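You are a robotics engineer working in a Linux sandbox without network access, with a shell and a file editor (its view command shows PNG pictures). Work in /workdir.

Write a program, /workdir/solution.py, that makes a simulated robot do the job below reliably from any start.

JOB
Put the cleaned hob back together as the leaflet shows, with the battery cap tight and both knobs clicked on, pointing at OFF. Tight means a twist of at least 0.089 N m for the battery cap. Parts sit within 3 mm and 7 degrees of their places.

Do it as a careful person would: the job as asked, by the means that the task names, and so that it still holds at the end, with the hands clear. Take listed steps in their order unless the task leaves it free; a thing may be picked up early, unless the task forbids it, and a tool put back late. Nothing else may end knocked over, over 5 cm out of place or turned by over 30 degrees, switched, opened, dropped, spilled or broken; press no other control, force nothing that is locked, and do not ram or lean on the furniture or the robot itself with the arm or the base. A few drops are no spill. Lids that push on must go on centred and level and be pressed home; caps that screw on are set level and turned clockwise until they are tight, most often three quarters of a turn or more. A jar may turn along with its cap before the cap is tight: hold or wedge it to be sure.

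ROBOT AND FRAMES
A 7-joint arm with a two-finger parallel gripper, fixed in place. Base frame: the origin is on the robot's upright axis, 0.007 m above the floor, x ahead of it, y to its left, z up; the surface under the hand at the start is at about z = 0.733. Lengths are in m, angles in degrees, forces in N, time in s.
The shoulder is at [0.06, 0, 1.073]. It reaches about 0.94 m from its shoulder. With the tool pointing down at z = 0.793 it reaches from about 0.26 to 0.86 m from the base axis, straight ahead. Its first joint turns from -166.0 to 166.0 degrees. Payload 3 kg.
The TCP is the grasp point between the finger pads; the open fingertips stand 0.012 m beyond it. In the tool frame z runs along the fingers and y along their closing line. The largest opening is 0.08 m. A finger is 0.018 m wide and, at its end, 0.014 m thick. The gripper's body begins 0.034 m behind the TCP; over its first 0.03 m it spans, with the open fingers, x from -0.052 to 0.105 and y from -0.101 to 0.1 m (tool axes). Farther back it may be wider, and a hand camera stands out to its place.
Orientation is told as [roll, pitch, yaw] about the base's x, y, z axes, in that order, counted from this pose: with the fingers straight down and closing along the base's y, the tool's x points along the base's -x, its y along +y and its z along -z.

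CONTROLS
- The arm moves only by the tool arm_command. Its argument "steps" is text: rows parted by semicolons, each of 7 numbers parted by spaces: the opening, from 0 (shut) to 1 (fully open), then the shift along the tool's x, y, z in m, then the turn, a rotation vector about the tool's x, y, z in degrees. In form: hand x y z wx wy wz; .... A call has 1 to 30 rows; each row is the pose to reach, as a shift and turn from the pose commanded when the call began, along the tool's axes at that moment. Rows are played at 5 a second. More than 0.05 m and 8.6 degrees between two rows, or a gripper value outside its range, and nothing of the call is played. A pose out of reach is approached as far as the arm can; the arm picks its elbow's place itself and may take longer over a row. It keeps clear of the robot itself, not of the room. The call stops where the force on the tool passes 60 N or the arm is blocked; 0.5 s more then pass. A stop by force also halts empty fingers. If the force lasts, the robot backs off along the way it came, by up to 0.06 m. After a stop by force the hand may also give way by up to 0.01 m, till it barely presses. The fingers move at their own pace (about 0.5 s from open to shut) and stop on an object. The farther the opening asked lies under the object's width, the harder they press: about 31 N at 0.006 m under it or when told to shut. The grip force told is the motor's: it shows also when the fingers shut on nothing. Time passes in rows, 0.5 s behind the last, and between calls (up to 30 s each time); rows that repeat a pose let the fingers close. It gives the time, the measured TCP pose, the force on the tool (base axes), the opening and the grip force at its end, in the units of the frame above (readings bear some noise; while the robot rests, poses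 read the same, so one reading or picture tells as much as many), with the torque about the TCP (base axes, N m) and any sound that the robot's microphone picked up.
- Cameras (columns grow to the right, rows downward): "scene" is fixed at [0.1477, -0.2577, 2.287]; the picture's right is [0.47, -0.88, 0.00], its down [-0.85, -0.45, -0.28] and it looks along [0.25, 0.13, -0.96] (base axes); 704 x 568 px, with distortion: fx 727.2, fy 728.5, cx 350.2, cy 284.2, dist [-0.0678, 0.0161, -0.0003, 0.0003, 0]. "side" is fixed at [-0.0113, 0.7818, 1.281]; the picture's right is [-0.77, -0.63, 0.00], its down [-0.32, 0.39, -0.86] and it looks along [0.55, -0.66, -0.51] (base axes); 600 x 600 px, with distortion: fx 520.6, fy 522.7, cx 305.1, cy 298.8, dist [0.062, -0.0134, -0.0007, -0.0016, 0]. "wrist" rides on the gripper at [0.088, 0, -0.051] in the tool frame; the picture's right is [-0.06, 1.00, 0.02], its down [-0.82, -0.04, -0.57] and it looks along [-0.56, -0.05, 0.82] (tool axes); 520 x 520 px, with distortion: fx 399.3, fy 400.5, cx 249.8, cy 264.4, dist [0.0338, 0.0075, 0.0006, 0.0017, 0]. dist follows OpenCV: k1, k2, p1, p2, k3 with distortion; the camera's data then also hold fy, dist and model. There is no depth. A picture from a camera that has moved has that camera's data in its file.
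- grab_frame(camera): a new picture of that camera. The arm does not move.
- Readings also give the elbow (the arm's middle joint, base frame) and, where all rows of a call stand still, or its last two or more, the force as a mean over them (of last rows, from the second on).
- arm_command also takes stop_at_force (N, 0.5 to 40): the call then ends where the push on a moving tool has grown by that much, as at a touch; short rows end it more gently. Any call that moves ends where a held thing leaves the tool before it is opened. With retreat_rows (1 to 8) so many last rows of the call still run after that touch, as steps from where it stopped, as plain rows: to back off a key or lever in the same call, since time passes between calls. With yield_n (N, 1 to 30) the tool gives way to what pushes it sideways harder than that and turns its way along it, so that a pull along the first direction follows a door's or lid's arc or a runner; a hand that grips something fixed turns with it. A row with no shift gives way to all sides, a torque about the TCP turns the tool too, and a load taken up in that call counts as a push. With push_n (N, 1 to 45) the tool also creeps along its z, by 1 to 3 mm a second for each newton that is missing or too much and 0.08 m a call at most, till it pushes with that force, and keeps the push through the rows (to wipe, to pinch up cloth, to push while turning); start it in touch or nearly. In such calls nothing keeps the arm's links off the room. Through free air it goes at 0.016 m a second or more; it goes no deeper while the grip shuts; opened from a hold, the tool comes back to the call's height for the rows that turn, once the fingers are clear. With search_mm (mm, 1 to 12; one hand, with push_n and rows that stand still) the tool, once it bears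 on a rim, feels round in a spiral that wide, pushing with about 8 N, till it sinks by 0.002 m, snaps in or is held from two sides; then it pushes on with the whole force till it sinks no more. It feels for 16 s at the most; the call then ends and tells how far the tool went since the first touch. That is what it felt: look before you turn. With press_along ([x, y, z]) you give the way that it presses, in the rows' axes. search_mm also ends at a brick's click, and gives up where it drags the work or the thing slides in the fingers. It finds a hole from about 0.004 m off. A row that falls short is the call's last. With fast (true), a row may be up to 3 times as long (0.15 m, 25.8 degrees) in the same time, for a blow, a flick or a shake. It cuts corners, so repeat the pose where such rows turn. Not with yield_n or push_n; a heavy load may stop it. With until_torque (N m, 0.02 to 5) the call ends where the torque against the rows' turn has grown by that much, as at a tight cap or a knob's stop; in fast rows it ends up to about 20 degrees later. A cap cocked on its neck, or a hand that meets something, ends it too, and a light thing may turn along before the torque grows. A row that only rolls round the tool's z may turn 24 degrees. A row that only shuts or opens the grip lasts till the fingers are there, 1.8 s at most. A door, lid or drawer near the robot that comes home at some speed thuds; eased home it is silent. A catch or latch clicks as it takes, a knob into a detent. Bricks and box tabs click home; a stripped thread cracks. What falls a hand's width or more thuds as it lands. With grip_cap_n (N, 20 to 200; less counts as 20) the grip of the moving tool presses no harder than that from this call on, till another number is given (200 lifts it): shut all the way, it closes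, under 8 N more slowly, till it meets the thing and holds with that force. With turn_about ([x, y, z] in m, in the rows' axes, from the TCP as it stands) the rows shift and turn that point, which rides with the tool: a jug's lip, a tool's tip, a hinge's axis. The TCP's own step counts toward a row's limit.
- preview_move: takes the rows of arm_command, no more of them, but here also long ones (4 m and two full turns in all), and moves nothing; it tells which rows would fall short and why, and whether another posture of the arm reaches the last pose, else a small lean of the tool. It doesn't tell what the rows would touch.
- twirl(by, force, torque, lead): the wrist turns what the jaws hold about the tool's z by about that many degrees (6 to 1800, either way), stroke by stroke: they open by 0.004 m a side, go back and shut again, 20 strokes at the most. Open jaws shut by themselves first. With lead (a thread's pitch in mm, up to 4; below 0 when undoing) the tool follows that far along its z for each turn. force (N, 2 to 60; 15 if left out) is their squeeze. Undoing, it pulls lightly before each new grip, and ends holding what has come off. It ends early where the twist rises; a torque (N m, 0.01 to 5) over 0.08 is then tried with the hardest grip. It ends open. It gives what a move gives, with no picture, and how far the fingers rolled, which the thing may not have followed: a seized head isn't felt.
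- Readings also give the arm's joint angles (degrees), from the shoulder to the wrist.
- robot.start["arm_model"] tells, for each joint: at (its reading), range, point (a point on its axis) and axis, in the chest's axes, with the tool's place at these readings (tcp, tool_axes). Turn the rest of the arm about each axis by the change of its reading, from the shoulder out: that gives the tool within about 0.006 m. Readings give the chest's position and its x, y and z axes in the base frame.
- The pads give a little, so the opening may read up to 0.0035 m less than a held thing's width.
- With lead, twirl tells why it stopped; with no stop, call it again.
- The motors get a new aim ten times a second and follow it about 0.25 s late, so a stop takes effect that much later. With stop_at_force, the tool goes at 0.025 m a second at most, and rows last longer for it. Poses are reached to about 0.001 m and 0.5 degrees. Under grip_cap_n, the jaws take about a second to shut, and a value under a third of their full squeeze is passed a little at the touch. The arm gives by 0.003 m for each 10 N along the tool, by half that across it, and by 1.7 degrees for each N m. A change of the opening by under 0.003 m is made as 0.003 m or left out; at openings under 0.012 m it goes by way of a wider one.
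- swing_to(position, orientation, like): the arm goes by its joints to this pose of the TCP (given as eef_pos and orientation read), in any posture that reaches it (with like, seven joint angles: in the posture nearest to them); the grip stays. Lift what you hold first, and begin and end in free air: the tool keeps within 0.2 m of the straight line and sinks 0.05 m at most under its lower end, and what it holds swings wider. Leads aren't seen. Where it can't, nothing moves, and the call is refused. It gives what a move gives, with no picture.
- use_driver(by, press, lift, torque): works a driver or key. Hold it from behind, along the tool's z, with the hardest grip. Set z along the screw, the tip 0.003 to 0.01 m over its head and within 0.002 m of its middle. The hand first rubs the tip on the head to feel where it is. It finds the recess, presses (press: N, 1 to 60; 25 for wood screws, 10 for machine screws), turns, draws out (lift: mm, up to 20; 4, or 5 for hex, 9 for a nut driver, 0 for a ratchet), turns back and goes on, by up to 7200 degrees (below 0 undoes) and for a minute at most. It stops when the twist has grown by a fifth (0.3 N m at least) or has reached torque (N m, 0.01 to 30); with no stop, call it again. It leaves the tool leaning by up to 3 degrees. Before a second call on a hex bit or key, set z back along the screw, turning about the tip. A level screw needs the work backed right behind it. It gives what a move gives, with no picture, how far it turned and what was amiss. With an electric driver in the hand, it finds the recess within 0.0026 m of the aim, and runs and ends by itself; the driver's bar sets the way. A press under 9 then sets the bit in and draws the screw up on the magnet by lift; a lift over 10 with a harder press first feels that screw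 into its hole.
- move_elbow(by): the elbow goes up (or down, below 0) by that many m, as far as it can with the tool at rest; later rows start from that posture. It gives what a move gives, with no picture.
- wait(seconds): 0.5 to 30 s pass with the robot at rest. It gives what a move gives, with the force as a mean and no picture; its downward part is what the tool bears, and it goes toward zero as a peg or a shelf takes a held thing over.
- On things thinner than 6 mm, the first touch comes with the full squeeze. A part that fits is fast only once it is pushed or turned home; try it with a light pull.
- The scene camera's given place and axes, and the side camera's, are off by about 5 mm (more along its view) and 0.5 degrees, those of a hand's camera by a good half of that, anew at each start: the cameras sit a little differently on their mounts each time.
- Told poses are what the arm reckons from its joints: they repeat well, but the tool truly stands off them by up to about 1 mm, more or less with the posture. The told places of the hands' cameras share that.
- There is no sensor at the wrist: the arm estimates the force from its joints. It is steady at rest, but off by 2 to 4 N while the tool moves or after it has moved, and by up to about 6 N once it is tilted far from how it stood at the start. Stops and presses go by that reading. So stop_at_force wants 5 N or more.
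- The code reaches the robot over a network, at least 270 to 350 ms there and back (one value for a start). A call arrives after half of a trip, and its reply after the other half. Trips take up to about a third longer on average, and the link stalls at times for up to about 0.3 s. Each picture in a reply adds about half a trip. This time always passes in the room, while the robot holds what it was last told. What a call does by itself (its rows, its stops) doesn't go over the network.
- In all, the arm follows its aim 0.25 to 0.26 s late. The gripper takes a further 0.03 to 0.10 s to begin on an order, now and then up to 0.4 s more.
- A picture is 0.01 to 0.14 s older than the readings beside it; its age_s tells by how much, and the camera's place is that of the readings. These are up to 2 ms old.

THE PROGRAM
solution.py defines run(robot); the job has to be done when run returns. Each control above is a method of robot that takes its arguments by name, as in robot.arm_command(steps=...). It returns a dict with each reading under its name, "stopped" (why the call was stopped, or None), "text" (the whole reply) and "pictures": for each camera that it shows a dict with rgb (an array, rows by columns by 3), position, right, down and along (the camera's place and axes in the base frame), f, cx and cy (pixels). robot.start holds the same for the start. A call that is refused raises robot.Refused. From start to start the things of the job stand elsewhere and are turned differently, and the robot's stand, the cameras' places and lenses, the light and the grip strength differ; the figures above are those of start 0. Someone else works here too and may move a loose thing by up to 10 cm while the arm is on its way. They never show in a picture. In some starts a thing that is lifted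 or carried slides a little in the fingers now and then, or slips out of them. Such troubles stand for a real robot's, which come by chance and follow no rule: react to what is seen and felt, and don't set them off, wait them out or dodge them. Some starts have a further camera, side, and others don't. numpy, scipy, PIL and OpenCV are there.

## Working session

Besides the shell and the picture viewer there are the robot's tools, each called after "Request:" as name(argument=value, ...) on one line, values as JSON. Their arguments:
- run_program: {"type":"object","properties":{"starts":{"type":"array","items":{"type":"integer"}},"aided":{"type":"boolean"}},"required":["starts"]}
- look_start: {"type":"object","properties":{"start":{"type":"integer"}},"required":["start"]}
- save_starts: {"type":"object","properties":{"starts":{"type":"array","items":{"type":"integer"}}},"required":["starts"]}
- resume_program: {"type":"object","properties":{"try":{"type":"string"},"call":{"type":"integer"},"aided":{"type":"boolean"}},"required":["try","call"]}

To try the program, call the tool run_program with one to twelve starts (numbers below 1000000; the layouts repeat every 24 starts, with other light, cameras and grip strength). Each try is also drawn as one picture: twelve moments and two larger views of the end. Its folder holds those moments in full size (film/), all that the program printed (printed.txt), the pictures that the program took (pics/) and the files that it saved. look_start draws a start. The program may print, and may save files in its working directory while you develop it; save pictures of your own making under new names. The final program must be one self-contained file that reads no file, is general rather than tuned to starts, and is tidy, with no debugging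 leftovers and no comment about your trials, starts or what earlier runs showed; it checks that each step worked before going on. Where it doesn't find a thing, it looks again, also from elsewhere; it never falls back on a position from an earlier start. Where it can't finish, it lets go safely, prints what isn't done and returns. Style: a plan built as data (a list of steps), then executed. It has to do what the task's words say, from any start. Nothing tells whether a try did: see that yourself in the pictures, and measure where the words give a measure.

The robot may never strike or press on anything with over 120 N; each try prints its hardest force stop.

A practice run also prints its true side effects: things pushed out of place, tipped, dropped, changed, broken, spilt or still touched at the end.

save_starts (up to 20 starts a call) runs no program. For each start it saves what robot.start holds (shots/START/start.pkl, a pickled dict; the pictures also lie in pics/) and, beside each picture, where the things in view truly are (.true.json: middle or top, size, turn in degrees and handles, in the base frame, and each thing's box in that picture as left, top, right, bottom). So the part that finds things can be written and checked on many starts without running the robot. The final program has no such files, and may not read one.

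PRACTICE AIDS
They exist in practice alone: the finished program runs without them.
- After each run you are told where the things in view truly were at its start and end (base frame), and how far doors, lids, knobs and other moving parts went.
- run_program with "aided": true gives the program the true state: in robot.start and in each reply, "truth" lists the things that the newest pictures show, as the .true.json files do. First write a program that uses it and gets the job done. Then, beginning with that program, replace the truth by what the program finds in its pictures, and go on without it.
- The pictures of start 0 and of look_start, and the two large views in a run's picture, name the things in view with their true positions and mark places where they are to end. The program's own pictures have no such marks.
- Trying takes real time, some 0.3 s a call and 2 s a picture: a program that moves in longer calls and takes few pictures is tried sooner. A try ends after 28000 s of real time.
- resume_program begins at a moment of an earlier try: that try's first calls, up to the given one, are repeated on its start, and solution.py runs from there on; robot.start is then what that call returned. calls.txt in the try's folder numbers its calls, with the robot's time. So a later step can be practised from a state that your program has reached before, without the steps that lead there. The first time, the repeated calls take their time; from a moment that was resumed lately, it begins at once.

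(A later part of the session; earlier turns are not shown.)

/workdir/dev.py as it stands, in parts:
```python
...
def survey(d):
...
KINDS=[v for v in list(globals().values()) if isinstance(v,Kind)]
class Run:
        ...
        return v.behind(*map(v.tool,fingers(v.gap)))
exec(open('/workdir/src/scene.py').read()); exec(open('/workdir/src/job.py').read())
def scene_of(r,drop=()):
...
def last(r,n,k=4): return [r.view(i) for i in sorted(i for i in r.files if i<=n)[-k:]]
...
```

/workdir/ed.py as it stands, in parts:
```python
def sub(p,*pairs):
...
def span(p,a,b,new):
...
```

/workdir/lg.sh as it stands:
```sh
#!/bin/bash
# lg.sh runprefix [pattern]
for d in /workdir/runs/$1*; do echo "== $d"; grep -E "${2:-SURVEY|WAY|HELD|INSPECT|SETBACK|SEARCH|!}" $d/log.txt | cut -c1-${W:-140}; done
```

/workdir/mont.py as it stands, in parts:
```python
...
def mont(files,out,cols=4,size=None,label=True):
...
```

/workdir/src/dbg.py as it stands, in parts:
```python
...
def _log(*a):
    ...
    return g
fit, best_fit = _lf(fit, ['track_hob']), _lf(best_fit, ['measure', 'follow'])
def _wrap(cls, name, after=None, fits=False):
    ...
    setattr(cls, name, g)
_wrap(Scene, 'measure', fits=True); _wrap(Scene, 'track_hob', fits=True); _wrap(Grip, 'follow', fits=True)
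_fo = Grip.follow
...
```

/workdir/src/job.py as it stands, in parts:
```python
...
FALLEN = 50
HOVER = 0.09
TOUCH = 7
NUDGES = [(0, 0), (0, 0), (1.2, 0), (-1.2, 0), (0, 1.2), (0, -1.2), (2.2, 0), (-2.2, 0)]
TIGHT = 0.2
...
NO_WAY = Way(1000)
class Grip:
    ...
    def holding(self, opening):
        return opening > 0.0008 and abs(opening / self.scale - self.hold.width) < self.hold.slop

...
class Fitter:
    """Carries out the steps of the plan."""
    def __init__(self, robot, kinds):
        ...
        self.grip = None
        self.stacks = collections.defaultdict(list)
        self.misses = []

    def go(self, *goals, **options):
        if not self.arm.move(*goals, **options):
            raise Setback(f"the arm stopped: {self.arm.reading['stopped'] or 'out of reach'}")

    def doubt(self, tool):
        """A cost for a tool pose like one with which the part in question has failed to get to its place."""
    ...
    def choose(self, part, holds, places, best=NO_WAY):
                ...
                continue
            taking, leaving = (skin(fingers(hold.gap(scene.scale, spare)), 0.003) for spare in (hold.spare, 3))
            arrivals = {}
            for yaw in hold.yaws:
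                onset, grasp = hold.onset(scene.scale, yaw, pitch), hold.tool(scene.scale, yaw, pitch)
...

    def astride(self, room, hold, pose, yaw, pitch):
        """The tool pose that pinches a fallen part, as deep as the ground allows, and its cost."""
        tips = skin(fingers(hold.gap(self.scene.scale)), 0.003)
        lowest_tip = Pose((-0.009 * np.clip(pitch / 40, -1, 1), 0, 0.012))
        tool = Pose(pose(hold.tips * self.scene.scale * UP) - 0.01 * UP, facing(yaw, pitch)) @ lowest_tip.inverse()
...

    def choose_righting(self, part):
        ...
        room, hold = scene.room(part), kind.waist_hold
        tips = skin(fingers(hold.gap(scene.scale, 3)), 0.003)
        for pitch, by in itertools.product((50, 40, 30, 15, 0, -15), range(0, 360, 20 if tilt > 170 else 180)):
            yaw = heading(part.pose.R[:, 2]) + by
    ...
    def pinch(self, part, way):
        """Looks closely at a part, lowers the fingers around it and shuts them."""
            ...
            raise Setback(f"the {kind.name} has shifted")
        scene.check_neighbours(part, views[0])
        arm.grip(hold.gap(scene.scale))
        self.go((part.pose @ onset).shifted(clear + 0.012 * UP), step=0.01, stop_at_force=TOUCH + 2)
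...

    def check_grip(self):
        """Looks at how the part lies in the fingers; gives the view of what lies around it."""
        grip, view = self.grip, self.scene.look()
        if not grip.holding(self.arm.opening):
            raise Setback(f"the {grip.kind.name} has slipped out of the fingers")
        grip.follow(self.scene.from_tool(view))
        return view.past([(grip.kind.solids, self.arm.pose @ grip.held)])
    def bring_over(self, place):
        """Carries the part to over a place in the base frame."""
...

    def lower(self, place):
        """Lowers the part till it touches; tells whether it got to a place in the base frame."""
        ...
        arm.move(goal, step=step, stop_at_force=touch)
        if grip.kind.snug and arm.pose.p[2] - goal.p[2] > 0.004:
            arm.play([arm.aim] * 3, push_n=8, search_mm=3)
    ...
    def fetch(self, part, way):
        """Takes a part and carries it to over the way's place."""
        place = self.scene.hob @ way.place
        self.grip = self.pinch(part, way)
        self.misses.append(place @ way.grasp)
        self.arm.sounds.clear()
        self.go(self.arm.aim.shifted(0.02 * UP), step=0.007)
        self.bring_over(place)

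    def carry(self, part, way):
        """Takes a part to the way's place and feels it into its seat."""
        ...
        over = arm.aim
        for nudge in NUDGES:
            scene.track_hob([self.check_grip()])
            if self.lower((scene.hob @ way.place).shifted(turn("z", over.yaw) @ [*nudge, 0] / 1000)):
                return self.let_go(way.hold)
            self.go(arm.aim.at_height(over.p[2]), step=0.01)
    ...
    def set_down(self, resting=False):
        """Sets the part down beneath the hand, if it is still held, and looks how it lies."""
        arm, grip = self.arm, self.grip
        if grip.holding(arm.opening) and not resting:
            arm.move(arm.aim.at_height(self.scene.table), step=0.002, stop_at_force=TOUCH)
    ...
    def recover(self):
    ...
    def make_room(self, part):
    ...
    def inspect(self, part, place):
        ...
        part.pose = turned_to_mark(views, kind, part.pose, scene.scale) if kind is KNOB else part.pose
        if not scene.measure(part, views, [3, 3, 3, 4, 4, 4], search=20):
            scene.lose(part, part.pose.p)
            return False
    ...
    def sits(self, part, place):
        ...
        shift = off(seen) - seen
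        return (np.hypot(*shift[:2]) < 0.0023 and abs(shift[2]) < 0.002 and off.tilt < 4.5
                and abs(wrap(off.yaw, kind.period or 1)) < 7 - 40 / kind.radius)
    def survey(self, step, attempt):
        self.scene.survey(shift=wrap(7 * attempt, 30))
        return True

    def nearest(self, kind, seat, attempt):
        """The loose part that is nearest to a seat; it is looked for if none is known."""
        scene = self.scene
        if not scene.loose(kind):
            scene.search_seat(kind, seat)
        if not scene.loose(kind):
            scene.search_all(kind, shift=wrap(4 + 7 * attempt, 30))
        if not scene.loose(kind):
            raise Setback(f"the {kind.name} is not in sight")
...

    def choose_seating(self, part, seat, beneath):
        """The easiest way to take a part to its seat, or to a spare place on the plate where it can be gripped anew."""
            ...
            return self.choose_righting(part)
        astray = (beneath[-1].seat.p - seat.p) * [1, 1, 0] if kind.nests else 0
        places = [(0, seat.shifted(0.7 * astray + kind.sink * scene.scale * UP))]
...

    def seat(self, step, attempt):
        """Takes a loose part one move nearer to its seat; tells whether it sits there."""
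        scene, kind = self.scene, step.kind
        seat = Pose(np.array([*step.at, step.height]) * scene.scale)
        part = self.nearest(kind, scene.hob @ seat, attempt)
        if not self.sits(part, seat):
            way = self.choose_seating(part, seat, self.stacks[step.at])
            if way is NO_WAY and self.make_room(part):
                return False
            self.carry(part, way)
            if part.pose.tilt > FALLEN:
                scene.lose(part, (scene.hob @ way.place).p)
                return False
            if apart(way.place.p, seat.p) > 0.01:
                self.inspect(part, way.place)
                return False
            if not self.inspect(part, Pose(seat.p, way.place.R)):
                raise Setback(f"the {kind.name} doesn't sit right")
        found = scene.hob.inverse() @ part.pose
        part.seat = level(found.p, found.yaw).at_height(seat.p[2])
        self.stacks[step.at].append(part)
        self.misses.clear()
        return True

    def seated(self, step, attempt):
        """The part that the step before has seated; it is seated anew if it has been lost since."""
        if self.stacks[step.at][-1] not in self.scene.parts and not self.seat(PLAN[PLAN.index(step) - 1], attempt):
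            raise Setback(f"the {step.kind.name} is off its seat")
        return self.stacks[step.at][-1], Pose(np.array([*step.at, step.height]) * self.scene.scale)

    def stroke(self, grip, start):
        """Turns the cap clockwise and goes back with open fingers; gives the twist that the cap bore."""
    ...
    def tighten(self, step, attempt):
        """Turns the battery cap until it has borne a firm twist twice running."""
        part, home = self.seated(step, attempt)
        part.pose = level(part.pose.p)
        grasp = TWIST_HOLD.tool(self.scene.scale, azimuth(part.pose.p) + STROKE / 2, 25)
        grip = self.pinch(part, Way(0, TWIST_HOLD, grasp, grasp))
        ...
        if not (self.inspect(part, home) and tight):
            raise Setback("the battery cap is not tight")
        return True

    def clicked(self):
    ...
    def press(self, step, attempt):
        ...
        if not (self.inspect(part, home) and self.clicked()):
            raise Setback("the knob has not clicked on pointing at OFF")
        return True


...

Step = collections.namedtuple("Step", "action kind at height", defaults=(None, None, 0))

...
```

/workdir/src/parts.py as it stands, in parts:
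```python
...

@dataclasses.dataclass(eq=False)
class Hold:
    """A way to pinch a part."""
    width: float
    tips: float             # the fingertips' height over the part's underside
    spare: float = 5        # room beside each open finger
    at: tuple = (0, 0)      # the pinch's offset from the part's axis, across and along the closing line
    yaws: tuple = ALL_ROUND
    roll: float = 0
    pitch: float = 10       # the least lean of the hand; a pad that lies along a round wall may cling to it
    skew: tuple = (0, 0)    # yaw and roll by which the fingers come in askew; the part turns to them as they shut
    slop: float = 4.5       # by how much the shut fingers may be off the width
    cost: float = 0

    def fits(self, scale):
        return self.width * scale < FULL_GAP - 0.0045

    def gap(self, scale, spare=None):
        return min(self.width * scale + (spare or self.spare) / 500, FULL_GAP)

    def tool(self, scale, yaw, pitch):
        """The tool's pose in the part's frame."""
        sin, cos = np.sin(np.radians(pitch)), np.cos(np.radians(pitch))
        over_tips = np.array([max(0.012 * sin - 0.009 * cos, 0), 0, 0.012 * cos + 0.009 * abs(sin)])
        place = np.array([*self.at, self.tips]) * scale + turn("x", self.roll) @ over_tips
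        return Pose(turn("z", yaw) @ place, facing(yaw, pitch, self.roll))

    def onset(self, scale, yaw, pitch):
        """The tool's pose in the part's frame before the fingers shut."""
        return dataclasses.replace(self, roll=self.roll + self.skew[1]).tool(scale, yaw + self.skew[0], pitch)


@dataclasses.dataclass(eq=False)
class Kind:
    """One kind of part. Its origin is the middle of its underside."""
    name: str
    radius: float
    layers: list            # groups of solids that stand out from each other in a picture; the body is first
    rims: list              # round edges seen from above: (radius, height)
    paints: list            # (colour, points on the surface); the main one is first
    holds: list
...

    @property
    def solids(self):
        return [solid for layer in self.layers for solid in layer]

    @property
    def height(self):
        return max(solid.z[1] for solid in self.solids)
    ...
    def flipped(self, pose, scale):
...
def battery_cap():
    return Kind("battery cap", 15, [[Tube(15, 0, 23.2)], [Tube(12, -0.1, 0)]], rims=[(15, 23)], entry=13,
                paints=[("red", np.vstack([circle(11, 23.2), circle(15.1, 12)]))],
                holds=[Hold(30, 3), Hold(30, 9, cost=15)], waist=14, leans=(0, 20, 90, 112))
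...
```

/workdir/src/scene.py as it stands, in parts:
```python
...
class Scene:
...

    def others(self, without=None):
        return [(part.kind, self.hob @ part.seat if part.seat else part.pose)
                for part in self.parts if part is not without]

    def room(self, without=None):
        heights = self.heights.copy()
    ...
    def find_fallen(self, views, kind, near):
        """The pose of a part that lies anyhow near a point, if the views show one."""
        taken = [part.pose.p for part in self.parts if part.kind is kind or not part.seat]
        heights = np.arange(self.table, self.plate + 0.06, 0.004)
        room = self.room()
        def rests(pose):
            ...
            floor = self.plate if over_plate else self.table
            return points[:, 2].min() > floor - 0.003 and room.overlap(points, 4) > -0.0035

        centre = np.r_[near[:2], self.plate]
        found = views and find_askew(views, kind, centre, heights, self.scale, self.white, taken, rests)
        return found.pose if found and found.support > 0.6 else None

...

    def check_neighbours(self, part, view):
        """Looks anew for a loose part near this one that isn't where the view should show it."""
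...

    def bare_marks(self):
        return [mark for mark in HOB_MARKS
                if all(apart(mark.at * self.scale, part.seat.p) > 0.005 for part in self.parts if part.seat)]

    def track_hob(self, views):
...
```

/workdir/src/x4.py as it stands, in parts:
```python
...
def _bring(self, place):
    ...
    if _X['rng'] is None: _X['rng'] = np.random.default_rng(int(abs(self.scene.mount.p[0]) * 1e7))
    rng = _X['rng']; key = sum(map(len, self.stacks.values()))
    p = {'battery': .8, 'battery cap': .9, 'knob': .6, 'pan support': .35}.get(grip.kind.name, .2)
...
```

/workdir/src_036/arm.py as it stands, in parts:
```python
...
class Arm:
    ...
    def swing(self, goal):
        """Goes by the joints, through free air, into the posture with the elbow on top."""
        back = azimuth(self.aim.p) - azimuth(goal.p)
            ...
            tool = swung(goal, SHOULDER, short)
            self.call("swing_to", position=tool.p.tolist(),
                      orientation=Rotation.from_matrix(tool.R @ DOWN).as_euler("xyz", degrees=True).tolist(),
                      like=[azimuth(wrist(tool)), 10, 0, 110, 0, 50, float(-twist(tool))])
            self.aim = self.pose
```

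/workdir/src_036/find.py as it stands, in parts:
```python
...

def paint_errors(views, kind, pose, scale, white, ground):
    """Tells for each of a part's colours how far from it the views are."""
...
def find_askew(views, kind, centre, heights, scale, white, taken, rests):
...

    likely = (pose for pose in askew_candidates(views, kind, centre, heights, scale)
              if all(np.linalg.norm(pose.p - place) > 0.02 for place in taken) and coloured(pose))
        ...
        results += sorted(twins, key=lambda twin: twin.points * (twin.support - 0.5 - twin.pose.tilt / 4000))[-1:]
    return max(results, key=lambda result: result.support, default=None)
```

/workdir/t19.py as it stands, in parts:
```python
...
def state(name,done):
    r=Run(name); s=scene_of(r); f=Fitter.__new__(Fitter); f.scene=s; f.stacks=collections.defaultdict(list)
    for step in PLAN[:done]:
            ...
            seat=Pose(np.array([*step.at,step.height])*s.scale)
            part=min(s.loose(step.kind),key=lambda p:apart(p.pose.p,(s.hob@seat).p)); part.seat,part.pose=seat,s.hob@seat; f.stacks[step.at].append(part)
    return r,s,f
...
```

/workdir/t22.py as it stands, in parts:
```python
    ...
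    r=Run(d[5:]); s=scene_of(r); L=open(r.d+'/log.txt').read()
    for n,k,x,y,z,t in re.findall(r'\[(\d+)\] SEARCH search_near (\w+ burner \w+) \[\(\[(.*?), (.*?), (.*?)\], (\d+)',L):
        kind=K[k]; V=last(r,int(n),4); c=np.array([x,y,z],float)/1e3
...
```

```bash
cd /workdir && cp -r src src_038 && cat > t24.py <<'E'
from dev import *
import sys
def relief(views, kind, pose, scale):
    along = []
    for view in views:
        _, pixels, normals = traced(view.past([(kind.solids[:1], pose)]), [[kind.boss]], pose, scale)
        columns, rows = np.rint(pixels).astype(int).T
        along.extend((grain(view.smooth)[rows, columns] * (normals @ [1, -1j]) ** 2).real)
    return (round(float(np.mean(along)),2) if along else None), len(along)
K={k.name:k for k in KINDS}
res=collections.defaultdict(list)
for d in sorted(glob.glob('runs/03[678]*')):
    if not os.path.exists(d+'/survey.pkl'): continue
    r=Run(d[5:]); s=scene_of(r); L=open(r.d+'/log.txt').read()
    for kind,x,z in ((LARGE_HEAD,-105,5.5),(SMALL_HEAD,105,5.5),(LARGE_CAP,-105,25),(SMALL_CAP,105,25)):
        m=re.search(r'\[(\d+)\] WAY '+kind.name,L)
        if not m: continue
        ns=sorted(i for i in r.files if i>int(m[1]))[:2]; V=[r.view(i) for i in ns]
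        P=[p.pose for p in s.parts if p.kind is kind]
        if P:
          for tag,W in (('one',V[:1]),('two',V)):
            f=best_fit(W,kind.layers,P[0],s.scale,[5,5,0,0,0,4],20)
            if f.support>.6: res[kind.name[6:],tag].append((relief(W,kind,f.pose if 'head' in kind.name else kind.flipped(f.pose,s.scale),s.scale)[0],d[5:]))
        for n in re.findall(r'\[(\d+)\] INSPECT '+kind.name+' True',L):
            V=last(r,int(n),2); f=best_fit(V,kind.layers,s.hob@Pose(np.array([x,40,z])*s.scale),s.scale,[2,2,2,3,3],10)
            res[kind.name[6:],'insp'].append((relief(V,kind,f.pose if 'head' in kind.name else kind.flipped(f.pose,s.scale),s.scale)[0],d[5:]))
for k,v in res.items():
    v.sort(); print(k,len(v),v[:4],v[len(v)//2],v[-4:])
E
python3 t24.py
```

```text
Traceback (most recent call last):
  File "/workdir/t24.py", line 28, in <module>
    v.sort(); print(k,len(v),v[:4],v[len(v)//2],v[-4:])
    ~~~~~~^^
TypeError: '<' not supported between instances of 'NoneType' and 'float'
```

```bash
cd /workdir && sed -i 's/if along else None/if along else -9/' t24.py && python3 t24.py | sed "s/_start/_/g; s/'//g"
```

```text
(burner head, insp) 40 [(-9, 038_176), (0.38, 036_157), (0.38, 036_157), (0.4, 036_139)] (0.51, 036_150) [(0.6, 038_172), (0.6, 038_174), (0.6, 038_184), (0.63, 038_172)]
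(burner head, one) 41 [(0.33, 037_125), (0.33, 038_169), (0.35, 036_137), (0.37, 036_142)] (0.53, 038_175) [(0.67, 036_143), (0.68, 038_176), (0.68, 038_184), (0.79, 038_184)]
(burner head, two) 41 [(0.27, 037_125), (0.29, 036_137), (0.29, 036_142), (0.32, 036_139)] (0.44, 038_175) [(0.56, 036_143), (0.56, 036_150), (0.56, 038_174), (0.66, 038_184)]
(burner cap, one) 43 [(-0.01, 038_174), (0.0, 036_157), (0.0, 038_181), (0.0, 038_184)] (0.11, 038_187) [(0.25, 038_171), (0.25, 038_187), (0.26, 036_141), (0.29, 038_171)]
(burner cap, two) 42 [(0.0, 036_141), (-0.0, 038_169), (0.01, 037_130), (0.01, 038_174)] (0.11, 038_175) [(0.15, 037_120), (0.16, 036_155), (0.16, 038_171), (0.17, 038_187)]
(burner cap, insp) 40 [(0.05, 038_184), (0.07, 036_138), (0.07, 038_181), (0.08, 038_187)] (0.11, 036_157) [(0.2, 036_139), (0.2, 038_184), (0.22, 036_155), (0.44, 038_187)]
```

```bash
cd /workdir && cat > e.py <<'E'
from ed import *
sub('find',('''def paint_errors(''','''def relief(views, kind, pose, scale):
    """Above 0 if the views show a part's boss where this pose has it, below 0 if they should and don't."""
    total = 0
    for view in views if kind.boss else ():
        _, pixels, normals = traced(view.past([(kind.solids[:1], pose)]), [[kind.boss]], pose, scale)
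        columns, rows = np.rint(pixels).astype(int).T
        total += ((grain(view.smooth)[rows, columns] * (normals @ [1, -1j]) ** 2).real - 0.3).sum()
    return total


def paint_errors('''))
span('find','''    likely = (pose for pose in askew_candidates''','''    return max(results''','''    def likely():
        tried = []
        for pose in askew_candidates(views, kind, centre, heights, scale):
            middle = pose(kind.middle * scale)
            known, repeats = (sum(np.linalg.norm(middle - place) < 0.02 for place in places) for places in (taken, tried))
            if not known and repeats < 6 and coloured(pose):
                tried.append(middle)
                yield pose

    def merit(twin):
        return twin.points * (twin.support - 0.5 - twin.pose.tilt / 4000) + 5 * relief(views, kind, twin.pose, scale)

    results = []
    for guess in itertools.islice(likely(), 12):
        rough = best_fit(views, kind.plain_layers, guess, scale, [4, 4, 4, 10, 10, 10]).pose
        twins = [best_fit(views, kind.layers, turned_to_mark(views, kind, twin, scale), scale, [3, 3, 3, 6, 6, 6])
                 for twin in (rough, kind.flipped(rough, scale)) if coloured(twin)]
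        results += sorted((twin for twin in twins if rests(twin.pose)), key=merit)[-1:]
''')
sub('scene',('''        taken = [part.pose.p for part in self.parts if part.kind is kind or not part.seat]
''','''        taken = [part.pose(part.kind.middle * self.scale) for part in self.parts
                 if part.kind.colour == kind.colour or not part.seat]
'''),
('''            return points[:, 2].min() > floor - 0.003 and room.overlap(points, 4) > -0.0035
''','''            in_clutter = self.heights[Room.grid.index(points.mean(0))] > self.table + 0.01
            return points[:, 2].min() > floor - 0.003 and room.overlap(points, 4) > -0.0035 and not in_clutter
'''))
span('scene','''    def check_neighbours''','''    def bare_marks''','''    def confirm(self, parts, views):
        """Looks anew for the first of these parts that isn't where the views should show it."""
        for part in parts:
            found = best_fit(self.screened(views, part), part.kind.plain_layers, self.where(part), self.scale, [2, 2])
            if found.points > 40 and found.support < 0.3:
                self.lose(part, found.pose.p)
                raise Setback(f"the {part.kind.name} has been moved")

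    def neighbours(self, part):
        return [other for other in self.parts if other is not part and not other.seat
                and apart(other.pose.p, part.pose.p) < (200 + other.kind.radius) * self.scale]

''')
sub('scene',('''    def others(self, without=None):
        return [(part.kind, self.hob @ part.seat if part.seat else part.pose)
                for part in self.parts if part is not without]
''','''    def where(self, part):
        return self.hob @ part.seat if part.seat else part.pose

    def others(self, without=None):
        return [(part.kind, self.where(part)) for part in self.parts if part is not without]

    def topmost(self, seat):
        """The highest of the places, in the hob's frame, at which parts sit under or over this seat."""
        stack = [part.seat for part in self.parts if part.seat and apart(part.seat.p, seat.p) < 0.01]
        return max(stack, key=lambda place: place.p[2], default=seat)
'''))
sub('parts',('''    @property
    def height(self):''','''    @property
    def colour(self):
        return self.paints[0][0] if self.paints else None

    @property
    def height(self):'''),
('''    def tool(self, scale, yaw, pitch):''','''    def taking(self, scale):
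        """Points on the fingers, wherever they are while they shut."""
        return skin(fingers(self.gap(scale)) + fingers(self.width * scale) * (not any(self.skew)), 0.003)

    def leaving(self, scale):
        """Points on the fingers once they have let go."""
        return skin(fingers(self.gap(scale, 3)), 0.003)

    def tool(self, scale, yaw, pitch):'''))
sub('arm',('''            self.call("swing_to", position=tool.p.tolist(),
                      orientation=Rotation.from_matrix(tool.R @ DOWN).as_euler("xyz", degrees=True).tolist(),
                      like=[azimuth(wrist(tool)), 10, 0, 110, 0, 50, float(-twist(tool))])
            self.aim = self.pose
''','''            try:
                self.call("swing_to", position=tool.p.tolist(),
                          orientation=Rotation.from_matrix(tool.R @ DOWN).as_euler("xyz", degrees=True).tolist(),
                          like=[azimuth(wrist(tool)), 10, 0, 110, 0, 50, float(-twist(tool))])
                self.aim = self.pose
            except Setback:
                self.move(tool)
'''),('''        """Goes by the joints, through free air, into the posture with the elbow on top."""''',
'''        """Goes through free air; where it can, by the joints and into the posture with the elbow on top."""'''))
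sub('job',
('''            taking, leaving = (skin(fingers(hold.gap(scene.scale, spare)), 0.003) for spare in (hold.spare, 3))
            arrivals = {}
''','''            taking, leaving, arrivals = hold.taking(scene.scale), hold.leaving(scene.scale), {}
'''),
('''        tips = skin(fingers(hold.gap(self.scene.scale)), 0.003)
''','''        tips = hold.taking(self.scene.scale)
'''),
('''        tips = skin(fingers(hold.gap(scene.scale, 3)), 0.003)
''','''        tips = hold.leaving(scene.scale)
'''),
('''        scene.check_neighbours(part, views[0])
''','''        scene.confirm(scene.neighbours(part), views)
'''),
('''        self.stacks = collections.defaultdict(list)
        self.misses = []
''','''        self.misses = []
        self.done = {}

    def has_done(self, step):
        """Whether a step has worked, and its part, if it has one, has not been lost since."""
        return step in self.done and self.done[step] in [None, *self.scene.parts]
'''),
('''    def check_grip(self):
        """Looks at how the part lies in the fingers; gives the view of what lies around it."""
        grip, view = self.grip, self.scene.look()
        if not grip.holding(self.arm.opening):
            raise Setback(f"the {grip.kind.name} has slipped out of the fingers")
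''','''    def feel_grip(self):
        if not self.grip.holding(self.arm.opening):
            raise Setback(f"the {self.grip.kind.name} has slipped out of the fingers")

    def check_grip(self):
        """Looks at how the part lies in the fingers; gives the view of what lies around it."""
        self.feel_grip()
        grip, view = self.grip, self.scene.look()
'''),
('''    def lower(self, place):''','''    def lower(self, place, feel=False):'''),
('''        if grip.kind.snug and arm.pose''','''        if feel and arm.pose'''),
('''        place = self.scene.hob @ way.place
        self.grip = self.pinch(part, way)
''','''        self.grip = self.pinch(part, way)
        place = self.scene.hob @ way.place
'''),
('''step=0.007)
        self.bring_over(place)''','''step=0.007)
        self.feel_grip()
        self.bring_over(place)'''),
('''        for nudge in NUDGES:
            scene.track_hob([self.check_grip()])
            if self.lower((scene.hob @ way.place).shifted(turn("z", over.yaw) @ [*nudge, 0] / 1000)):
''','''        for count, nudge in enumerate(NUDGES):
            scene.track_hob([self.check_grip()])
            place = (scene.hob @ way.place).shifted(turn("z", over.yaw) @ [*nudge, 0] / 1000)
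            if self.lower(place, feel=part.kind.snug and count > 1):
'''),
('''        if grip.holding(arm.opening) and not resting:''','''        if arm.opening > SHUT and not resting:'''),
('''        """Sets the part down beneath the hand, if it is still held, and looks how it lies."""''',
 '''        """Sets whatever is held down beneath the hand, and looks how the part lies."""'''),
('''opening > 0.0008 and''','''opening > SHUT and'''),
('''HOVER = 0.09
''','''HOVER = 0.09
SHUT = 0.0008
'''),
('''        if not scene.measure(part, views, [3, 3, 3, 4, 4, 4], search=20):
            scene.lose''','''        if not scene.measure(part, views, [3, 3, 3, 4, 4, 4], search=20) or scene.overturned(part, views):
            scene.lose'''),
('''        self.scene.survey(shift=wrap(7 * attempt, 30))
        return True
''','''        self.scene.survey(shift=wrap(7 * attempt, 30))
        self.done[step] = None

    def review(self, step, attempt):
        """Looks whether all that has been seated is still in place."""
        scene = self.scene
        views = scene.look_around(scene.hob.p)
        scene.track_hob(views)
        scene.confirm([part for part in scene.parts if part.seat], views)
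        self.done[step] = None
'''),
('''    def choose_seating(self, part, seat, beneath):''','''    def choose_seating(self, part, seat):'''),
('''(beneath[-1].seat.p - seat.p)''','''(scene.topmost(seat).p - seat.p)'''),
('''        part, home = self.seated(step, attempt)
        part.pose = level(part.pose.p)
''','''        part, home = self.seated(step), step.place(self.scene.scale)
        part.pose = level(part.pose.p)
'''),
('''        part, home = self.seated(step, attempt)
''','''        part, home = self.seated(step), step.place(scene.scale)
'''),
('''            raise Setback("the battery cap is not tight")
        return True
''','''            raise Setback("the battery cap is not tight")
        self.done[step] = part
'''),
('''pointing at OFF")
        return True
''','''pointing at OFF")
        self.done[step] = part
'''),
)
span('job','''    def seat(self, step, attempt):''','''    def stroke(''','''    def seat(self, step, attempt):
        """Takes a loose part one move nearer to its seat; the step is done once it is seen to sit there."""
        scene, kind, seat = self.scene, step.kind, step.place(self.scene.scale)
        part = self.nearest(kind, scene.hob @ seat, attempt)
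        if self.sits(part, seat) or self.advance(part, seat):
            found = scene.hob.inverse() @ part.pose
            part.seat = level(found.p, found.yaw).at_height(seat.p[2])
            self.misses.clear()
            self.done[step] = part

    def advance(self, part, seat):
        """Seats a part, or else stands it up, moves it to a spare place or makes room; tells whether it sits."""
        way = self.choose_seating(part, seat)
        if way is NO_WAY and self.make_room(part):
            return False
        self.carry(part, way)
        if part.pose.tilt > FALLEN:
            self.scene.lose(part, (self.scene.hob @ way.place).p)
            return False
        if apart(way.place.p, seat.p) > 0.01:
            self.inspect(part, way.place)
            return False
        if not self.inspect(part, Pose(seat.p, way.place.R)):
            raise Setback(f"the {part.kind.name} doesn't sit right")
        return True

    def seated(self, step):
        """The part that the step before has seated."""
        return self.done[PLAN[PLAN.index(step) - 1]]

''')
sub('scene',('''    def confirm(''','''    def overturned(self, part, views):
        """Whether the views show a part to be the other way up than it was taken to be."""
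        kind, views = part.kind, self.screened(views, part)
        this, other = (relief(views, kind, pose, self.scale) for pose in (part.pose, kind.flipped(part.pose, self.scale)))
        return other > this

    def confirm('''))
s=open('src/job.py').read()
s=s[:s.index('Step = collections')]+'''@dataclasses.dataclass(eq=False)
class Step:
    action: str
    kind: Kind = None
    at: tuple = None        # where on the hob, and how high over its plate, the part belongs
    height: float = 0

    def place(self, scale):
        return Pose(np.array([*self.at, self.height]) * scale)

    def __str__(self):
        return f"{self.action} the {self.kind.name if self.kind else 'work'}"


PLAN = [
    Step("survey"),
    Step("seat", WIDE_BOWL, LEFT_BURNER, 0), Step("seat", NARROW_BOWL, RIGHT_BURNER, 0),
    Step("seat", LARGE_HEAD, LEFT_BURNER, 5.5), Step("seat", SMALL_HEAD, RIGHT_BURNER, 5.5),
    Step("seat", LARGE_RING, LEFT_BURNER, 20), Step("seat", SMALL_RING, RIGHT_BURNER, 20),
    Step("seat", LARGE_CAP, LEFT_BURNER, 25), Step("seat", SMALL_CAP, RIGHT_BURNER, 25),
    Step("seat", BATTERY, BATTERY_TUBE, -30),
    Step("seat", BATTERY_CAP, BATTERY_TUBE, 4.6), Step("tighten", BATTERY_CAP, BATTERY_TUBE, 1.7),
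    Step("seat", KNOB, LEFT_SPINDLE, 3.3), Step("press", KNOB, LEFT_SPINDLE, 2),
    Step("seat", KNOB, RIGHT_SPINDLE, 3.3), Step("press", KNOB, RIGHT_SPINDLE, 2),
    Step("review"),
    Step("seat", SUPPORT, LEFT_BURNER, 0), Step("seat", SUPPORT, RIGHT_BURNER, 0),
    Step("review"),
]
ATTEMPTS = 16


def run(robot):
    """Keeps at the first step of the plan that isn't done, until none is left or one has failed too often."""
    fitter = Fitter(robot, [step.kind for step in PLAN if step.action == "seat"])
    undone, attempts = PLAN, collections.Counter()
    while undone and attempts[undone[0]] < ATTEMPTS:
        step = undone[0]
        try:
            if fitter.scene.hob_lost:
                fitter.scene.locate_hob()
            getattr(fitter, step.action)(step, attempts[step])
        except Setback as setback:
            print(f"Setback: {setback}.")
            with contextlib.suppress(Setback):
                fitter.recover()
        attempts[step] += 1
        undone = list(itertools.filterfalse(fitter.has_done, PLAN))
    with contextlib.suppress(Setback):
        fitter.scene.rise()
    print(f"Not done: {', '.join(map(str, undone))}." if undone else "The hob is back together.")
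'''
open('src/job.py','w').write(s)
sub('parts',('''rims=[(15, 23)], entry=13,
''','''rims=[(15, 23)], entry=12, sink=1,
'''))
E
PYTHONPATH=. python3 e.py && cat ed.py && cat src/res.py && sed -n '/^def find_askew/,$p' src/find.py
```

```text
def sub(p,*pairs):
    p='/workdir/src/'+p+'.py'; s=open(p).read()
    for a,b in pairs:
        assert a in s,(p,a)
        s=s.replace(a,b)
    open(p,'w').write(s)
def span(p,a,b,new):
    p='/workdir/src/'+p+'.py'; s=open(p).read(); i=s.index(a); j=s.index(b,i) if b else len(s)
    open(p,'w').write(s[:i]+new+s[j:])
def restore(robot, name, done):
    S = _pk.load(open(f'/workdir/runs/{name}/survey.pkl', 'rb'))
    f = Fitter(robot, [step.kind for step in PLAN if step.action == "seat"]); s = f.scene
    s.hob, s.mount, s.camera = (Pose(*S[k]) for k in ('hob', 'mount', 'camera'))
    s.scale, s.white, s.plate, s.table = (S[k] for k in ('scale', 'white', 'plate', 'table'))
    s.heights = S['heights'].astype(np.float32) + np.float32(s.table)
    K = {k.name: k for k in s.wanted}
    s.parts = [Part(K[n], Pose(p, R)) for n, p, R in S['parts']]
    for step in PLAN[:done]:
        if step.action == 'seat':
            seat = Pose(np.array([*step.at, step.height]) * s.scale)
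            part = min((p for p in s.parts if p.kind is step.kind and not p.seat), key=lambda p: apart(p.pose.p, (s.hob @ seat).p))
            part.seat, part.pose = seat, s.hob @ seat
            f.stacks[step.at].append(part)
    return f
def which(robot, prefix):
    import glob, json
    return min((d.split('/')[-2] for d in glob.glob(f'/workdir/runs/{prefix}*/survey.pkl')), key=lambda n: np.linalg.norm(np.subtract(json.load(open(f'/workdir/runs/{n}/pics/000_scene.json'))['position'], robot.start['pictures']['scene']['position'])))
def find_askew(views, kind, centre, heights, scale, white, taken, rests):
    """The best fit of a part that rests anyhow near a point, but not at one of the taken places."""
    def coloured(pose):
        return next(paint_errors(views, kind, pose, scale, white, 0.8 * white), 0) < 0.04

    def likely():
        tried = []
        for pose in askew_candidates(views, kind, centre, heights, scale):
            middle = pose(kind.middle * scale)
            known, repeats = (sum(np.linalg.norm(middle - place) < 0.02 for place in places) for places in (taken, tried))
            if not known and repeats < 6 and coloured(pose):
                tried.append(middle)
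                yield pose

    def merit(twin):
        return twin.points * (twin.support - 0.5 - twin.pose.tilt / 4000) + 5 * relief(views, kind, twin.pose, scale)

    results = []
    for guess in itertools.islice(likely(), 12):
        rough = best_fit(views, kind.plain_layers, guess, scale, [4, 4, 4, 10, 10, 10]).pose
        twins = [best_fit(views, kind.layers, turned_to_mark(views, kind, twin, scale), scale, [3, 3, 3, 6, 6, 6])
                 for twin in (rough, kind.flipped(rough, scale)) if coloured(twin)]
        results += sorted((twin for twin in twins if rests(twin.pose)), key=merit)[-1:]
    return max(results, key=lambda result: result.support, default=None)
```

```bash
cd /workdir && cat > e.py <<'E'
from ed import *
span('scene','''    def topmost(''','''    def room(''','''    def stack(self, at):
        """The parts that sit at a place on the hob, given in mm, from the lowest up."""
        there = [part for part in self.parts if part.seat and apart(part.seat.p / self.scale, at) < 10]
        return sorted(there, key=lambda part: part.seat.p[2])

''')
sub('scene',('''        return [mark for mark in HOB_MARKS
                if all(apart(mark.at * self.scale, part.seat.p) > 0.005 for part in self.parts if part.seat)]
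''','''        return [mark for mark in HOB_MARKS if not self.stack(mark.at)]
'''))
sub('job',('''(scene.topmost(seat).p - seat.p)''','''(scene.stack(seat.p / scene.scale)[-1].seat.p - seat.p)'''),
('''scene.confirm([part for part in scene.parts if part.seat], views)''','''scene.confirm(scene.stack(LEFT_BURNER) + scene.stack(RIGHT_BURNER), views)'''),
('''        """Looks whether all that has been seated is still in place."""''','''        """Looks whether the burners' parts, which only rest on each other, are still in place."""'''),
('''abs(shift[2]) < 0.002 and''','''-0.0042 < shift[2] < 0.002 and'''))
sub('dbg',("""['measure', 'follow'])""","""['measure', 'follow', 'confirm'])"""),("""_wrap(Scene, 'measure', fits=True);""","""_wrap(Scene, 'measure', fits=True); _wrap(Scene, 'confirm', lambda s, r, t, parts, views: len(views) > 1 and _log('REVIEW', [p.kind.name[-4:] for p in parts]), fits=True);"""))
sub('res',("""            f.stacks[step.at].append(part)
""","""        f.done[step] = part if step.kind else None
"""),("""    for step in PLAN[:done]:""","""    s.berths = [(a.pose.p + b.pose.p) / 2 for a, b in itertools.combinations_with_replacement(s.parts, 2)]
    for step in PLAN[:done]:"""))
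sub('x4',("sum(map(len, self.stacks.values()))","len(self.done)"))
E
PYTHONPATH=. python3 e.py && sed -i 's/; f.stacks=collections.defaultdict(list)/; f.misses=[]/; s/; f.stacks\[step.at\].append(part)//' t19.py && cat > t23.py <<'E'
from t19 import *
r,s,f=state('038_start184',14)
s.parts=[p for p in s.parts if p.kind is not KNOB or p.seat]
t=time.time(); p=s.find_fallen(last(r,651,4),KNOB,np.array([.4506,-.0081,s.plate])); print(p and (p.p,p.tilt),time.time()-t)
K={k.name:k for k in KINDS}
for d in sorted(glob.glob('runs/03[678]*')):
    if not os.path.exists(d+'/survey.pkl'): continue
    L=open(d+'/log.txt').read(); seen=0
    for n,k,x,y,z,t in re.findall(r'\[(\d+)\] SEARCH search_near (\w+ burner \w+) \[\(\[(.*?), (.*?), (.*?)\], (\d+)',L)[:3]:
        kind=K[k]; r,s,f=state(d[5:],[st.kind for st in PLAN].index(kind)); s.parts=[p for p in s.parts if p.kind is not kind]
        c=np.array([x,y,z],float)/1e3; p=s.find_fallen(last(r,int(n),4),kind,c)
        print(d[5:],n,k,'was',t,'now',p and (round(p.tilt),((p.p-c)*1e3).round()),flush=True)
E
timeout 570 python3 t23.py
```

```text
(array([ 0.458 , -0.017 ,  0.8284]), 73.02746313319354) 17.26959776878357
036_start139 279 small burner cap was 0 now (1, array([ 0., -0., -2.]))
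036_start139 308 small burner cap was 0 now (1, array([-0., -0., -2.]))
036_start140 143 small burner head was 0 now (1, array([-0.,  0.,  0.]))
036_start140 172 small burner head was 3 now (178, array([-0., -1., 14.]))
036_start140 300 small burner head was 178 now (178, array([ 0., -0.,  0.]))
036_start143 200 small burner head was 1 now (178, array([ 0.,  0., 14.]))
036_start143 334 small burner cap was 0 now (1, array([ 0., -0., -1.]))
036_start150 177 small burner head was 0 now (1, array([ 1., -0., -1.]))
036_start157 252 large burner cap was 0 now (0, array([ 0., -0., -2.]))
037_start120 324 small burner cap was 0 now (6, array([ 1.,  0., -0.]))
037_start122 361 small burner cap was 0 now (0, array([-0., -0., -1.]))
037_start125 363 small burner head was 0 now (1, array([-0., -0., -1.]))
037_start130 322 small burner cap was 16 now (6, array([-1.,  2., -3.]))
037_start132 257 small burner head was 180 now (180, array([0., 0., 0.]))
037_start132 287 small burner head was 178 now (178, array([ 0., -0.,  0.]))
037_start134 287 small burner head was 179 now (179, array([-0.,  0.,  0.]))
037_start134 318 small burner head was 0 now (0, array([-0., -0.,  0.]))
038_start174 155 large burner head was 0 now (1, array([ 0.,  0., -1.]))
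038_start174 181 large burner head was 164 now (16, array([ -3.,  -3., -13.]))
038_start174 232 large burner head was 179 now (179, array([0., 0., 0.]))
038_start175 149 small burner head was 0 now (1, array([ 0.,  0., -0.]))
038_start176 245 large burner cap was 0 now (0, array([ 0., -0., -2.]))
038_start184 151 small burner head was 0 now (0, array([-0.,  0., -0.]))
038_start184 273 small burner cap was 17 now (17, array([-0.,  0., -0.]))
038_start187 275 large burner cap was 0 now (1, array([-0., -0., -2.]))
038_start187 327 small burner cap was 29 now (29, array([-0., -1.,  0.]))
```

```bash
cd /workdir && cat > crop.py <<'E'
from dev import *
import sys
ims=[]
for a in sys.argv[1:]:
    name,n=a.split(':'); r=Run(name); L=open(r.d+'/log.txt').read()
    c=np.array(re.search(r'\[%s\] SEARCH \w+ [\w -]+ \[\(\[(.*?), (.*?), (.*?)\]'%n,L).groups(),float)/1e3
    for v in last(r,int(n),4):
        ims.append(cv2.resize(cv2.getRectSubPix((255*(v.smooth[:,:,::-1]/255)**.7).astype(np.uint8),(140,140),tuple(v.project(c))),None,fx=3,fy=3,interpolation=cv2.INTER_CUBIC))
mont(ims,'/workdir/v/show.png',4,300)
E
python3 crop.py 036_start143:200 038_start187:327 036_start140:143; W=150 ./lg.sh 036_start143 'WAY|INSPECT|SETBACK|SEARCH' | sed -n '7,14p';  W=150 ./lg.sh 038_start187 'WAY|INSPECT|SETBACK|SEARCH|HELD|TOPP' | grep "small burner cap"
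```

```text
[96] SEARCH search_near narrow-holed drip bowl [([595.0, -419.0, 748.0], 0)] cpu 9
[96] SETBACK in pinch the narrow-holed drip bowl is no longer where it was
[98] WAY narrow-holed drip bowl [ 595.4 -418.7  747.9] cost 0 width 4 lean 14>14 twist 48->42 slack 31 cpu 0.5 [105.  40.   0.] 
[98] WAY narrow-holed drip bowl [ 595.4 -418.7  747.9] cost 0 width 4 lean 14>14 twist 48->42 slack 31 cpu 0.3 [105.  40.   0.] 
[121] INSPECT narrow-holed drip bowl True [-0.2 -0.8  0.1] [ 0.  -0.4  0. ]
[121] WAY large burner head [ 723.4 -370.8  747.9] cost 68 width 48 lean 10>10 twist -43->133 slack 15 cpu 0.6 [-105.    40.     5.5] 
[121] WAY large burner head [ 723.4 -370.8  747.9] cost 68 width 48 lean 10>10 twist -43->133 slack 15 cpu 0.3 [-105.    40.     5.5] 
[145] INSPECT large burner head True [-1.2 -0.4 -0.1] [0.2 0.2 0.4]
[297] WAY small burner cap [578.4 355.5 737.1] cost 10 width 43 lean 10>10 twist 166->42 slack 134 cpu 1.0 [105.  40.  30.] 
[311] TOPPLE small burner cap 23 27 25 [107.6  94.4  87.7]
[313] SETBACK in carry dropped on purpose: left the tool small burner cap
[327] SEARCH search_near small burner cap [([476.0, 283.0, 811.0], 29)] cpu 7
[327] WAY small burner cap [475.9 282.6 811.2] cost 46 width 43 lean 9>20 twist -30->67 slack 244 cpu 2.9 [105.  40.  30.] 
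[341] HELD small burner cap [0. 0. 0.] [0. 0. 0.]
[350] INSPECT small burner cap True [0.3 0.4 0.5] [ 2.1 -0.5  0.1]
```

View /workdir/v/show.png

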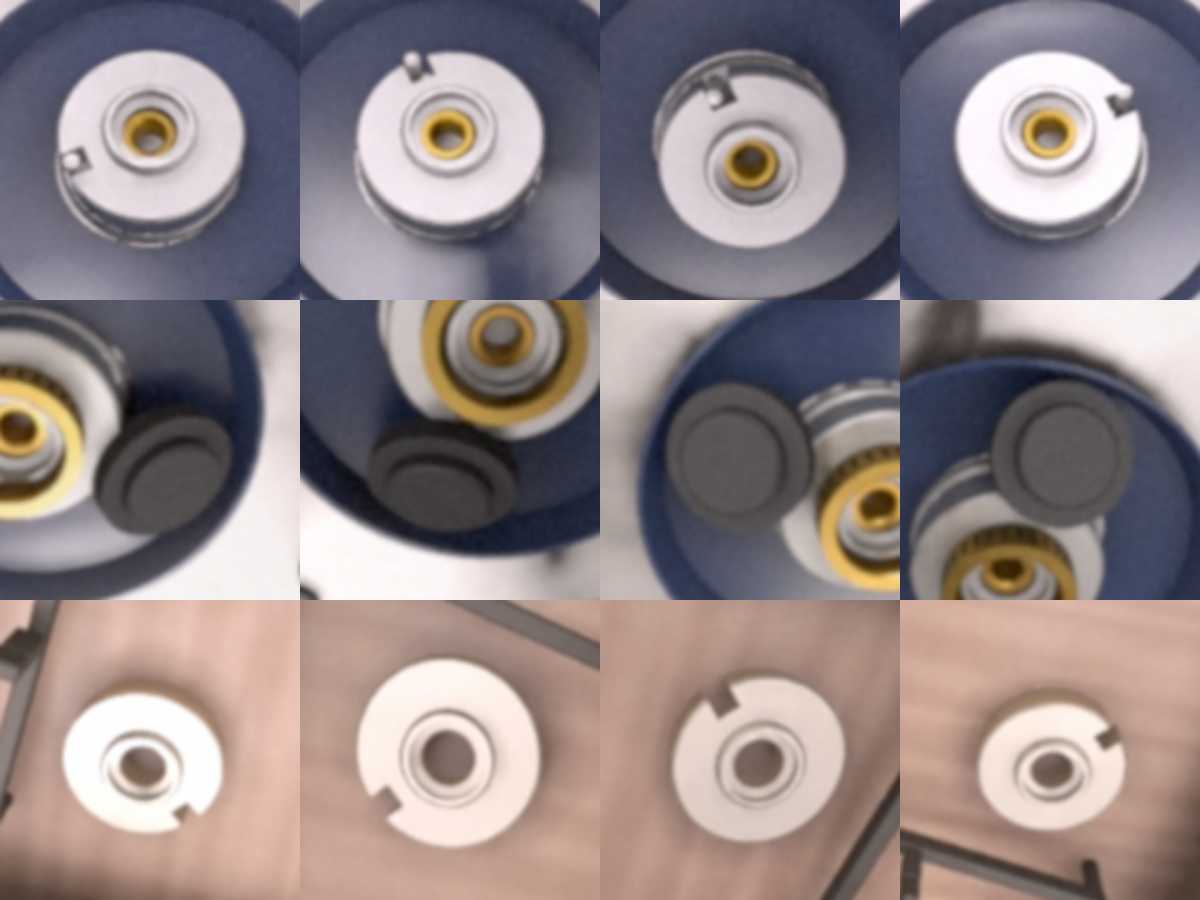

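```bash
cd /workdir && cat > t25.py <<'E'
from t19 import *
import dev
K={k.name:k for k in KINDS}
_r=dev.relief
def rel(views,kind,pose,scale):
    o=[]
    for view in views:
        _, pixels, normals = traced(view.past([(kind.solids[:1], pose)]), [[kind.boss]], pose, scale)
        columns, rows = np.rint(pixels).astype(int).T
        a=(grain(view.smooth)[rows, columns] * (normals @ [1, -1j]) ** 2).real; o.append((len(a),round(float(a.mean()),2) if len(a) else None))
    print('   tilt %.0f'%pose.tilt,(pose.p*1e3).round(1),o); return _r(views,kind,pose,scale)
dev.relief=rel
for a in sys.argv[1:]:
    name,n=a.split(':'); L=open(glob.glob('runs/'+name)[0]+'/log.txt').read()
    k,x,y,z=re.search(r'\[%s\] SEARCH \w+ ([\w -]+) \[\(\[(.*?), (.*?), (.*?)\]'%n,L).groups()
    kind=K[k]; r,s,f=state(name,[st.kind for st in PLAN].index(kind)); s.parts=[p for p in s.parts if p.kind is not kind]
    c=np.array([x,y,z],float)/1e3; p=s.find_fallen(last(r,int(n),4),kind,c); print(a,p.tilt)
E
python3 t25.py 036_start143:200 | head -6;  python3 t25.py 038_start187:327 | head -12
```

```text
   tilt 1 [ 494.1 -113.6  823.1] [(124, 0.63), (125, 0.7), (125, 0.58), (126, 0.68)]
   tilt 179 [ 494.4 -113.8  836.8] [(0, None), (0, None), (0, None), (0, None)]
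   tilt 12 [ 494.  -113.3  823.1] [(127, 0.48), (125, 0.48), (125, 0.46), (122, 0.57)]
   tilt 179 [ 494.4 -113.8  836.9] [(0, None), (0, None), (0, None), (0, None)]
   tilt 15 [ 493.4 -113.4  824.1] [(125, 0.37), (121, 0.42), (130, 0.49), (123, 0.4)]
   tilt 11 [ 494.  -113.4  823. ] [(127, 0.49), (125, 0.48), (124, 0.44), (122, 0.6)]
   tilt 29 [475.9 282.5 811.2] [(17, 0.63), (19, 0.66), (0, None), (0, None)]
   tilt 152 [485.5 283.5 829.1] [(76, 0.47), (76, 0.47), (76, 0.54), (75, 0.58)]
   tilt 24 [478.3 279.9 811.6] [(0, None), (16, 0.58), (0, None), (0, None)]
   tilt 156 [484.1 285.9 830.2] [(76, 0.29), (76, 0.43), (75, 0.42), (76, 0.43)]
   tilt 43 [476.  283.1 816.2] [(28, 0.82), (33, 0.37), (0, None), (0, None)]
   tilt 141 [488.6 284.2 830.4] [(76, 0.2), (76, 0.24), (75, 0.57), (76, 0.37)]
   tilt 29 [475.8 282.4 811.2] [(16, 0.67), (20, 0.67), (0, None), (0, None)]
   tilt 141 [488.4 285.2 830.7] [(75, 0.26), (75, 0.32), (76, 0.55), (75, 0.36)]
   tilt 9 [480.3 282.8 813. ] [(0, None), (0, None), (0, None), (0, None)]
   tilt 171 [483.5 282.9 833.2] [(76, 0.42), (76, 0.42), (75, 0.42), (74, 0.42)]
   tilt 9 [480.4 282.6 812.9] [(0, None), (0, None), (0, None), (0, None)]
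   tilt 170 [483.7 283.5 833.2] [(76, 0.44), (75, 0.44), (75, 0.45), (75, 0.39)]
```

```bash
cd /workdir && cat > e.py <<'E'
from ed import *
span('find','''    def likely():''',None,'''    def near(pose, place):
        return np.linalg.norm(pose(kind.middle * scale) - place) < 0.02

    def likely():
        tried = []
        for pose in askew_candidates(views, kind, centre, heights, scale):
            known, repeats = (sum(near(pose, place) for place in places) for places in (taken, tried))
            if not known and repeats < 6 and coloured(pose):
                tried.append(pose(kind.middle * scale))
                yield pose

    def merit(found):
        return found.points * (found.support - 0.5 - found.pose.tilt / 4000) + 5 * relief(views, kind, found.pose, scale)

    fits = []
    for guess in itertools.islice(likely(), 12):
        rough = best_fit(views, kind.plain_layers, guess, scale, [4, 4, 4, 10, 10, 10]).pose
        twins = [best_fit(views, kind.layers, turned_to_mark(views, kind, twin, scale), scale, [3, 3, 3, 6, 6, 6])
                 for twin in (rough, kind.flipped(rough, scale)) if coloured(twin)]
        fits += [twin for twin in twins if twin.support > 0.6 and rests(twin.pose)]
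    best = max(fits, key=lambda found: found.support, default=None)
    return best and max((found for found in fits if near(found.pose, best.pose(kind.middle * scale))), key=merit)
''')
sub('scene',('''found.pose if found and found.support > 0.6 else None''','''found.pose if found else None'''))
E
PYTHONPATH=. python3 e.py && cat > t23.py <<'E'
from t19 import *
from multiprocessing import Pool
K={k.name:k for k in KINDS}
def one(a):
    d,n,k,x,y,z,t=a
    kind=K[k]; r,s,f=state(d[5:],[st.kind for st in PLAN].index(kind)); s.parts=[p for p in s.parts if p.kind is not kind]
    c=np.array([x,y,z],float)/1e3; p=s.find_fallen(last(r,int(n),4),kind,c)
    if not p or abs(p.tilt-int(t))>6 or np.linalg.norm(p.p-c)>.004: print(d[5:]+':'+n,k,'was',t,'now',p and (round(p.tilt),((p.p-c)*1e3).round()),flush=True)
J=[]
for d in sorted(glob.glob('runs/03[678]*')):
    if not os.path.exists(d+'/survey.pkl'): continue
    L=open(d+'/log.txt').read()
    J+=[(d,*a) for a in re.findall(r'\[(\d+)\] SEARCH search_near ([\w -]+) \[\(\[([^\]]*?), ([^\]]*?), ([^\]]*?)\], (\d+)\)\] ',L) if 'support' not in a[1]][:12]
print(len(J),flush=True)
with Pool(3) as p: p.map(one,J,1)
E
nproc; OMP_NUM_THREADS=1 OPENBLAS_NUM_THREADS=1 python3 t23.py
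```

```text
2
130
036_start140:172 small burner head was 3 now (178, array([-0., -1., 14.]))
037_start120:324 small burner cap was 0 now (6, array([ 1., -1., -1.]))
037_start130:322 small burner cap was 16 now (6, array([-1.,  2., -3.]))
038_start169:326 battery was 21 now None
038_start171:344 battery was 0 now None
038_start174:181 large burner head was 164 now (16, array([ -3.,  -3., -13.]))
038_start177:458 battery was 90 now None
038_start184:378 battery cap was 91 now None
038_start184:682 knob was 76 now None
038_start187:327 small burner cap was 29 now (152, array([10.,  1., 18.]))
```

```bash
cd /workdir && python3 - <<'E'
from t19 import *
for a in '038_start169:326 038_start171:344 038_start177:458 038_start184:378 038_start184:682'.split():
    name,n=a.split(':'); r=Run(name); s=scene_of(r); L=open(r.d+'/log.txt').read()
    k,x,y,z=re.search(r'\[%s\] SEARCH \w+ ([\w -]+) \[\(\[(.*?), (.*?), (.*?)\]'%n,L).groups()
    c=np.array([x,y,z],float)/1e3
    print(a,k,c,s.hob.inverse()(c)/s.scale,s.heights[Room.grid.index(c)]-s.table,re.findall(r'\[%s\] +askew.*'%n,L)[-1][-60:])
ims=[]
for name in ('038_start171','038_start184'):
    r=Run(name); s=scene_of(r); ims.append(np.dstack([np.clip((h-s.table)*2500,0,255) for h in (s.heights,s.room().widened[0],s.room().widened[0])]).astype(np.uint8))
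mont(ims,'v/show.png',2,600)
E
```

```text
038_start169:326 battery [0.881 0.652 0.778] [-497.5189  456.3742  -36.5571] 0.055999783372401635  815.3] (array([880.6, 651.9, 778.4]), 21, np.float64(0.85))
038_start171:344 battery [ 0.337 -0.07   0.814] [ 169.3443 -100.2965   -0.3741] 1.8819450886553568e-08 1 814.3] (array([337.1, -69.6, 814.7]), 0, np.float64(0.94))
038_start177:458 battery [ 0.282 -0.233  0.813] [228.3148 -87.0263  -0.321 ] 1.965812224113961e-08 3.3] (array([ 282. , -233. ,  813.1]), 90, np.float64(0.62))
038_start184:378 battery cap [ 0.661 -0.343  0.761] [340.5071 246.1747 -54.4857] 1.2807303662043523e-08 3.3] (array([ 661.1, -342.5,  760.7]), 91, np.float64(0.93))
038_start184:682 knob [ 0.903 -0.055  0.776] [ -0.1251 439.3581 -38.8706] 0.07598878233855366  813.3] (array([903.1, -54.6, 776. ]), 76, np.float64(0.63))
```

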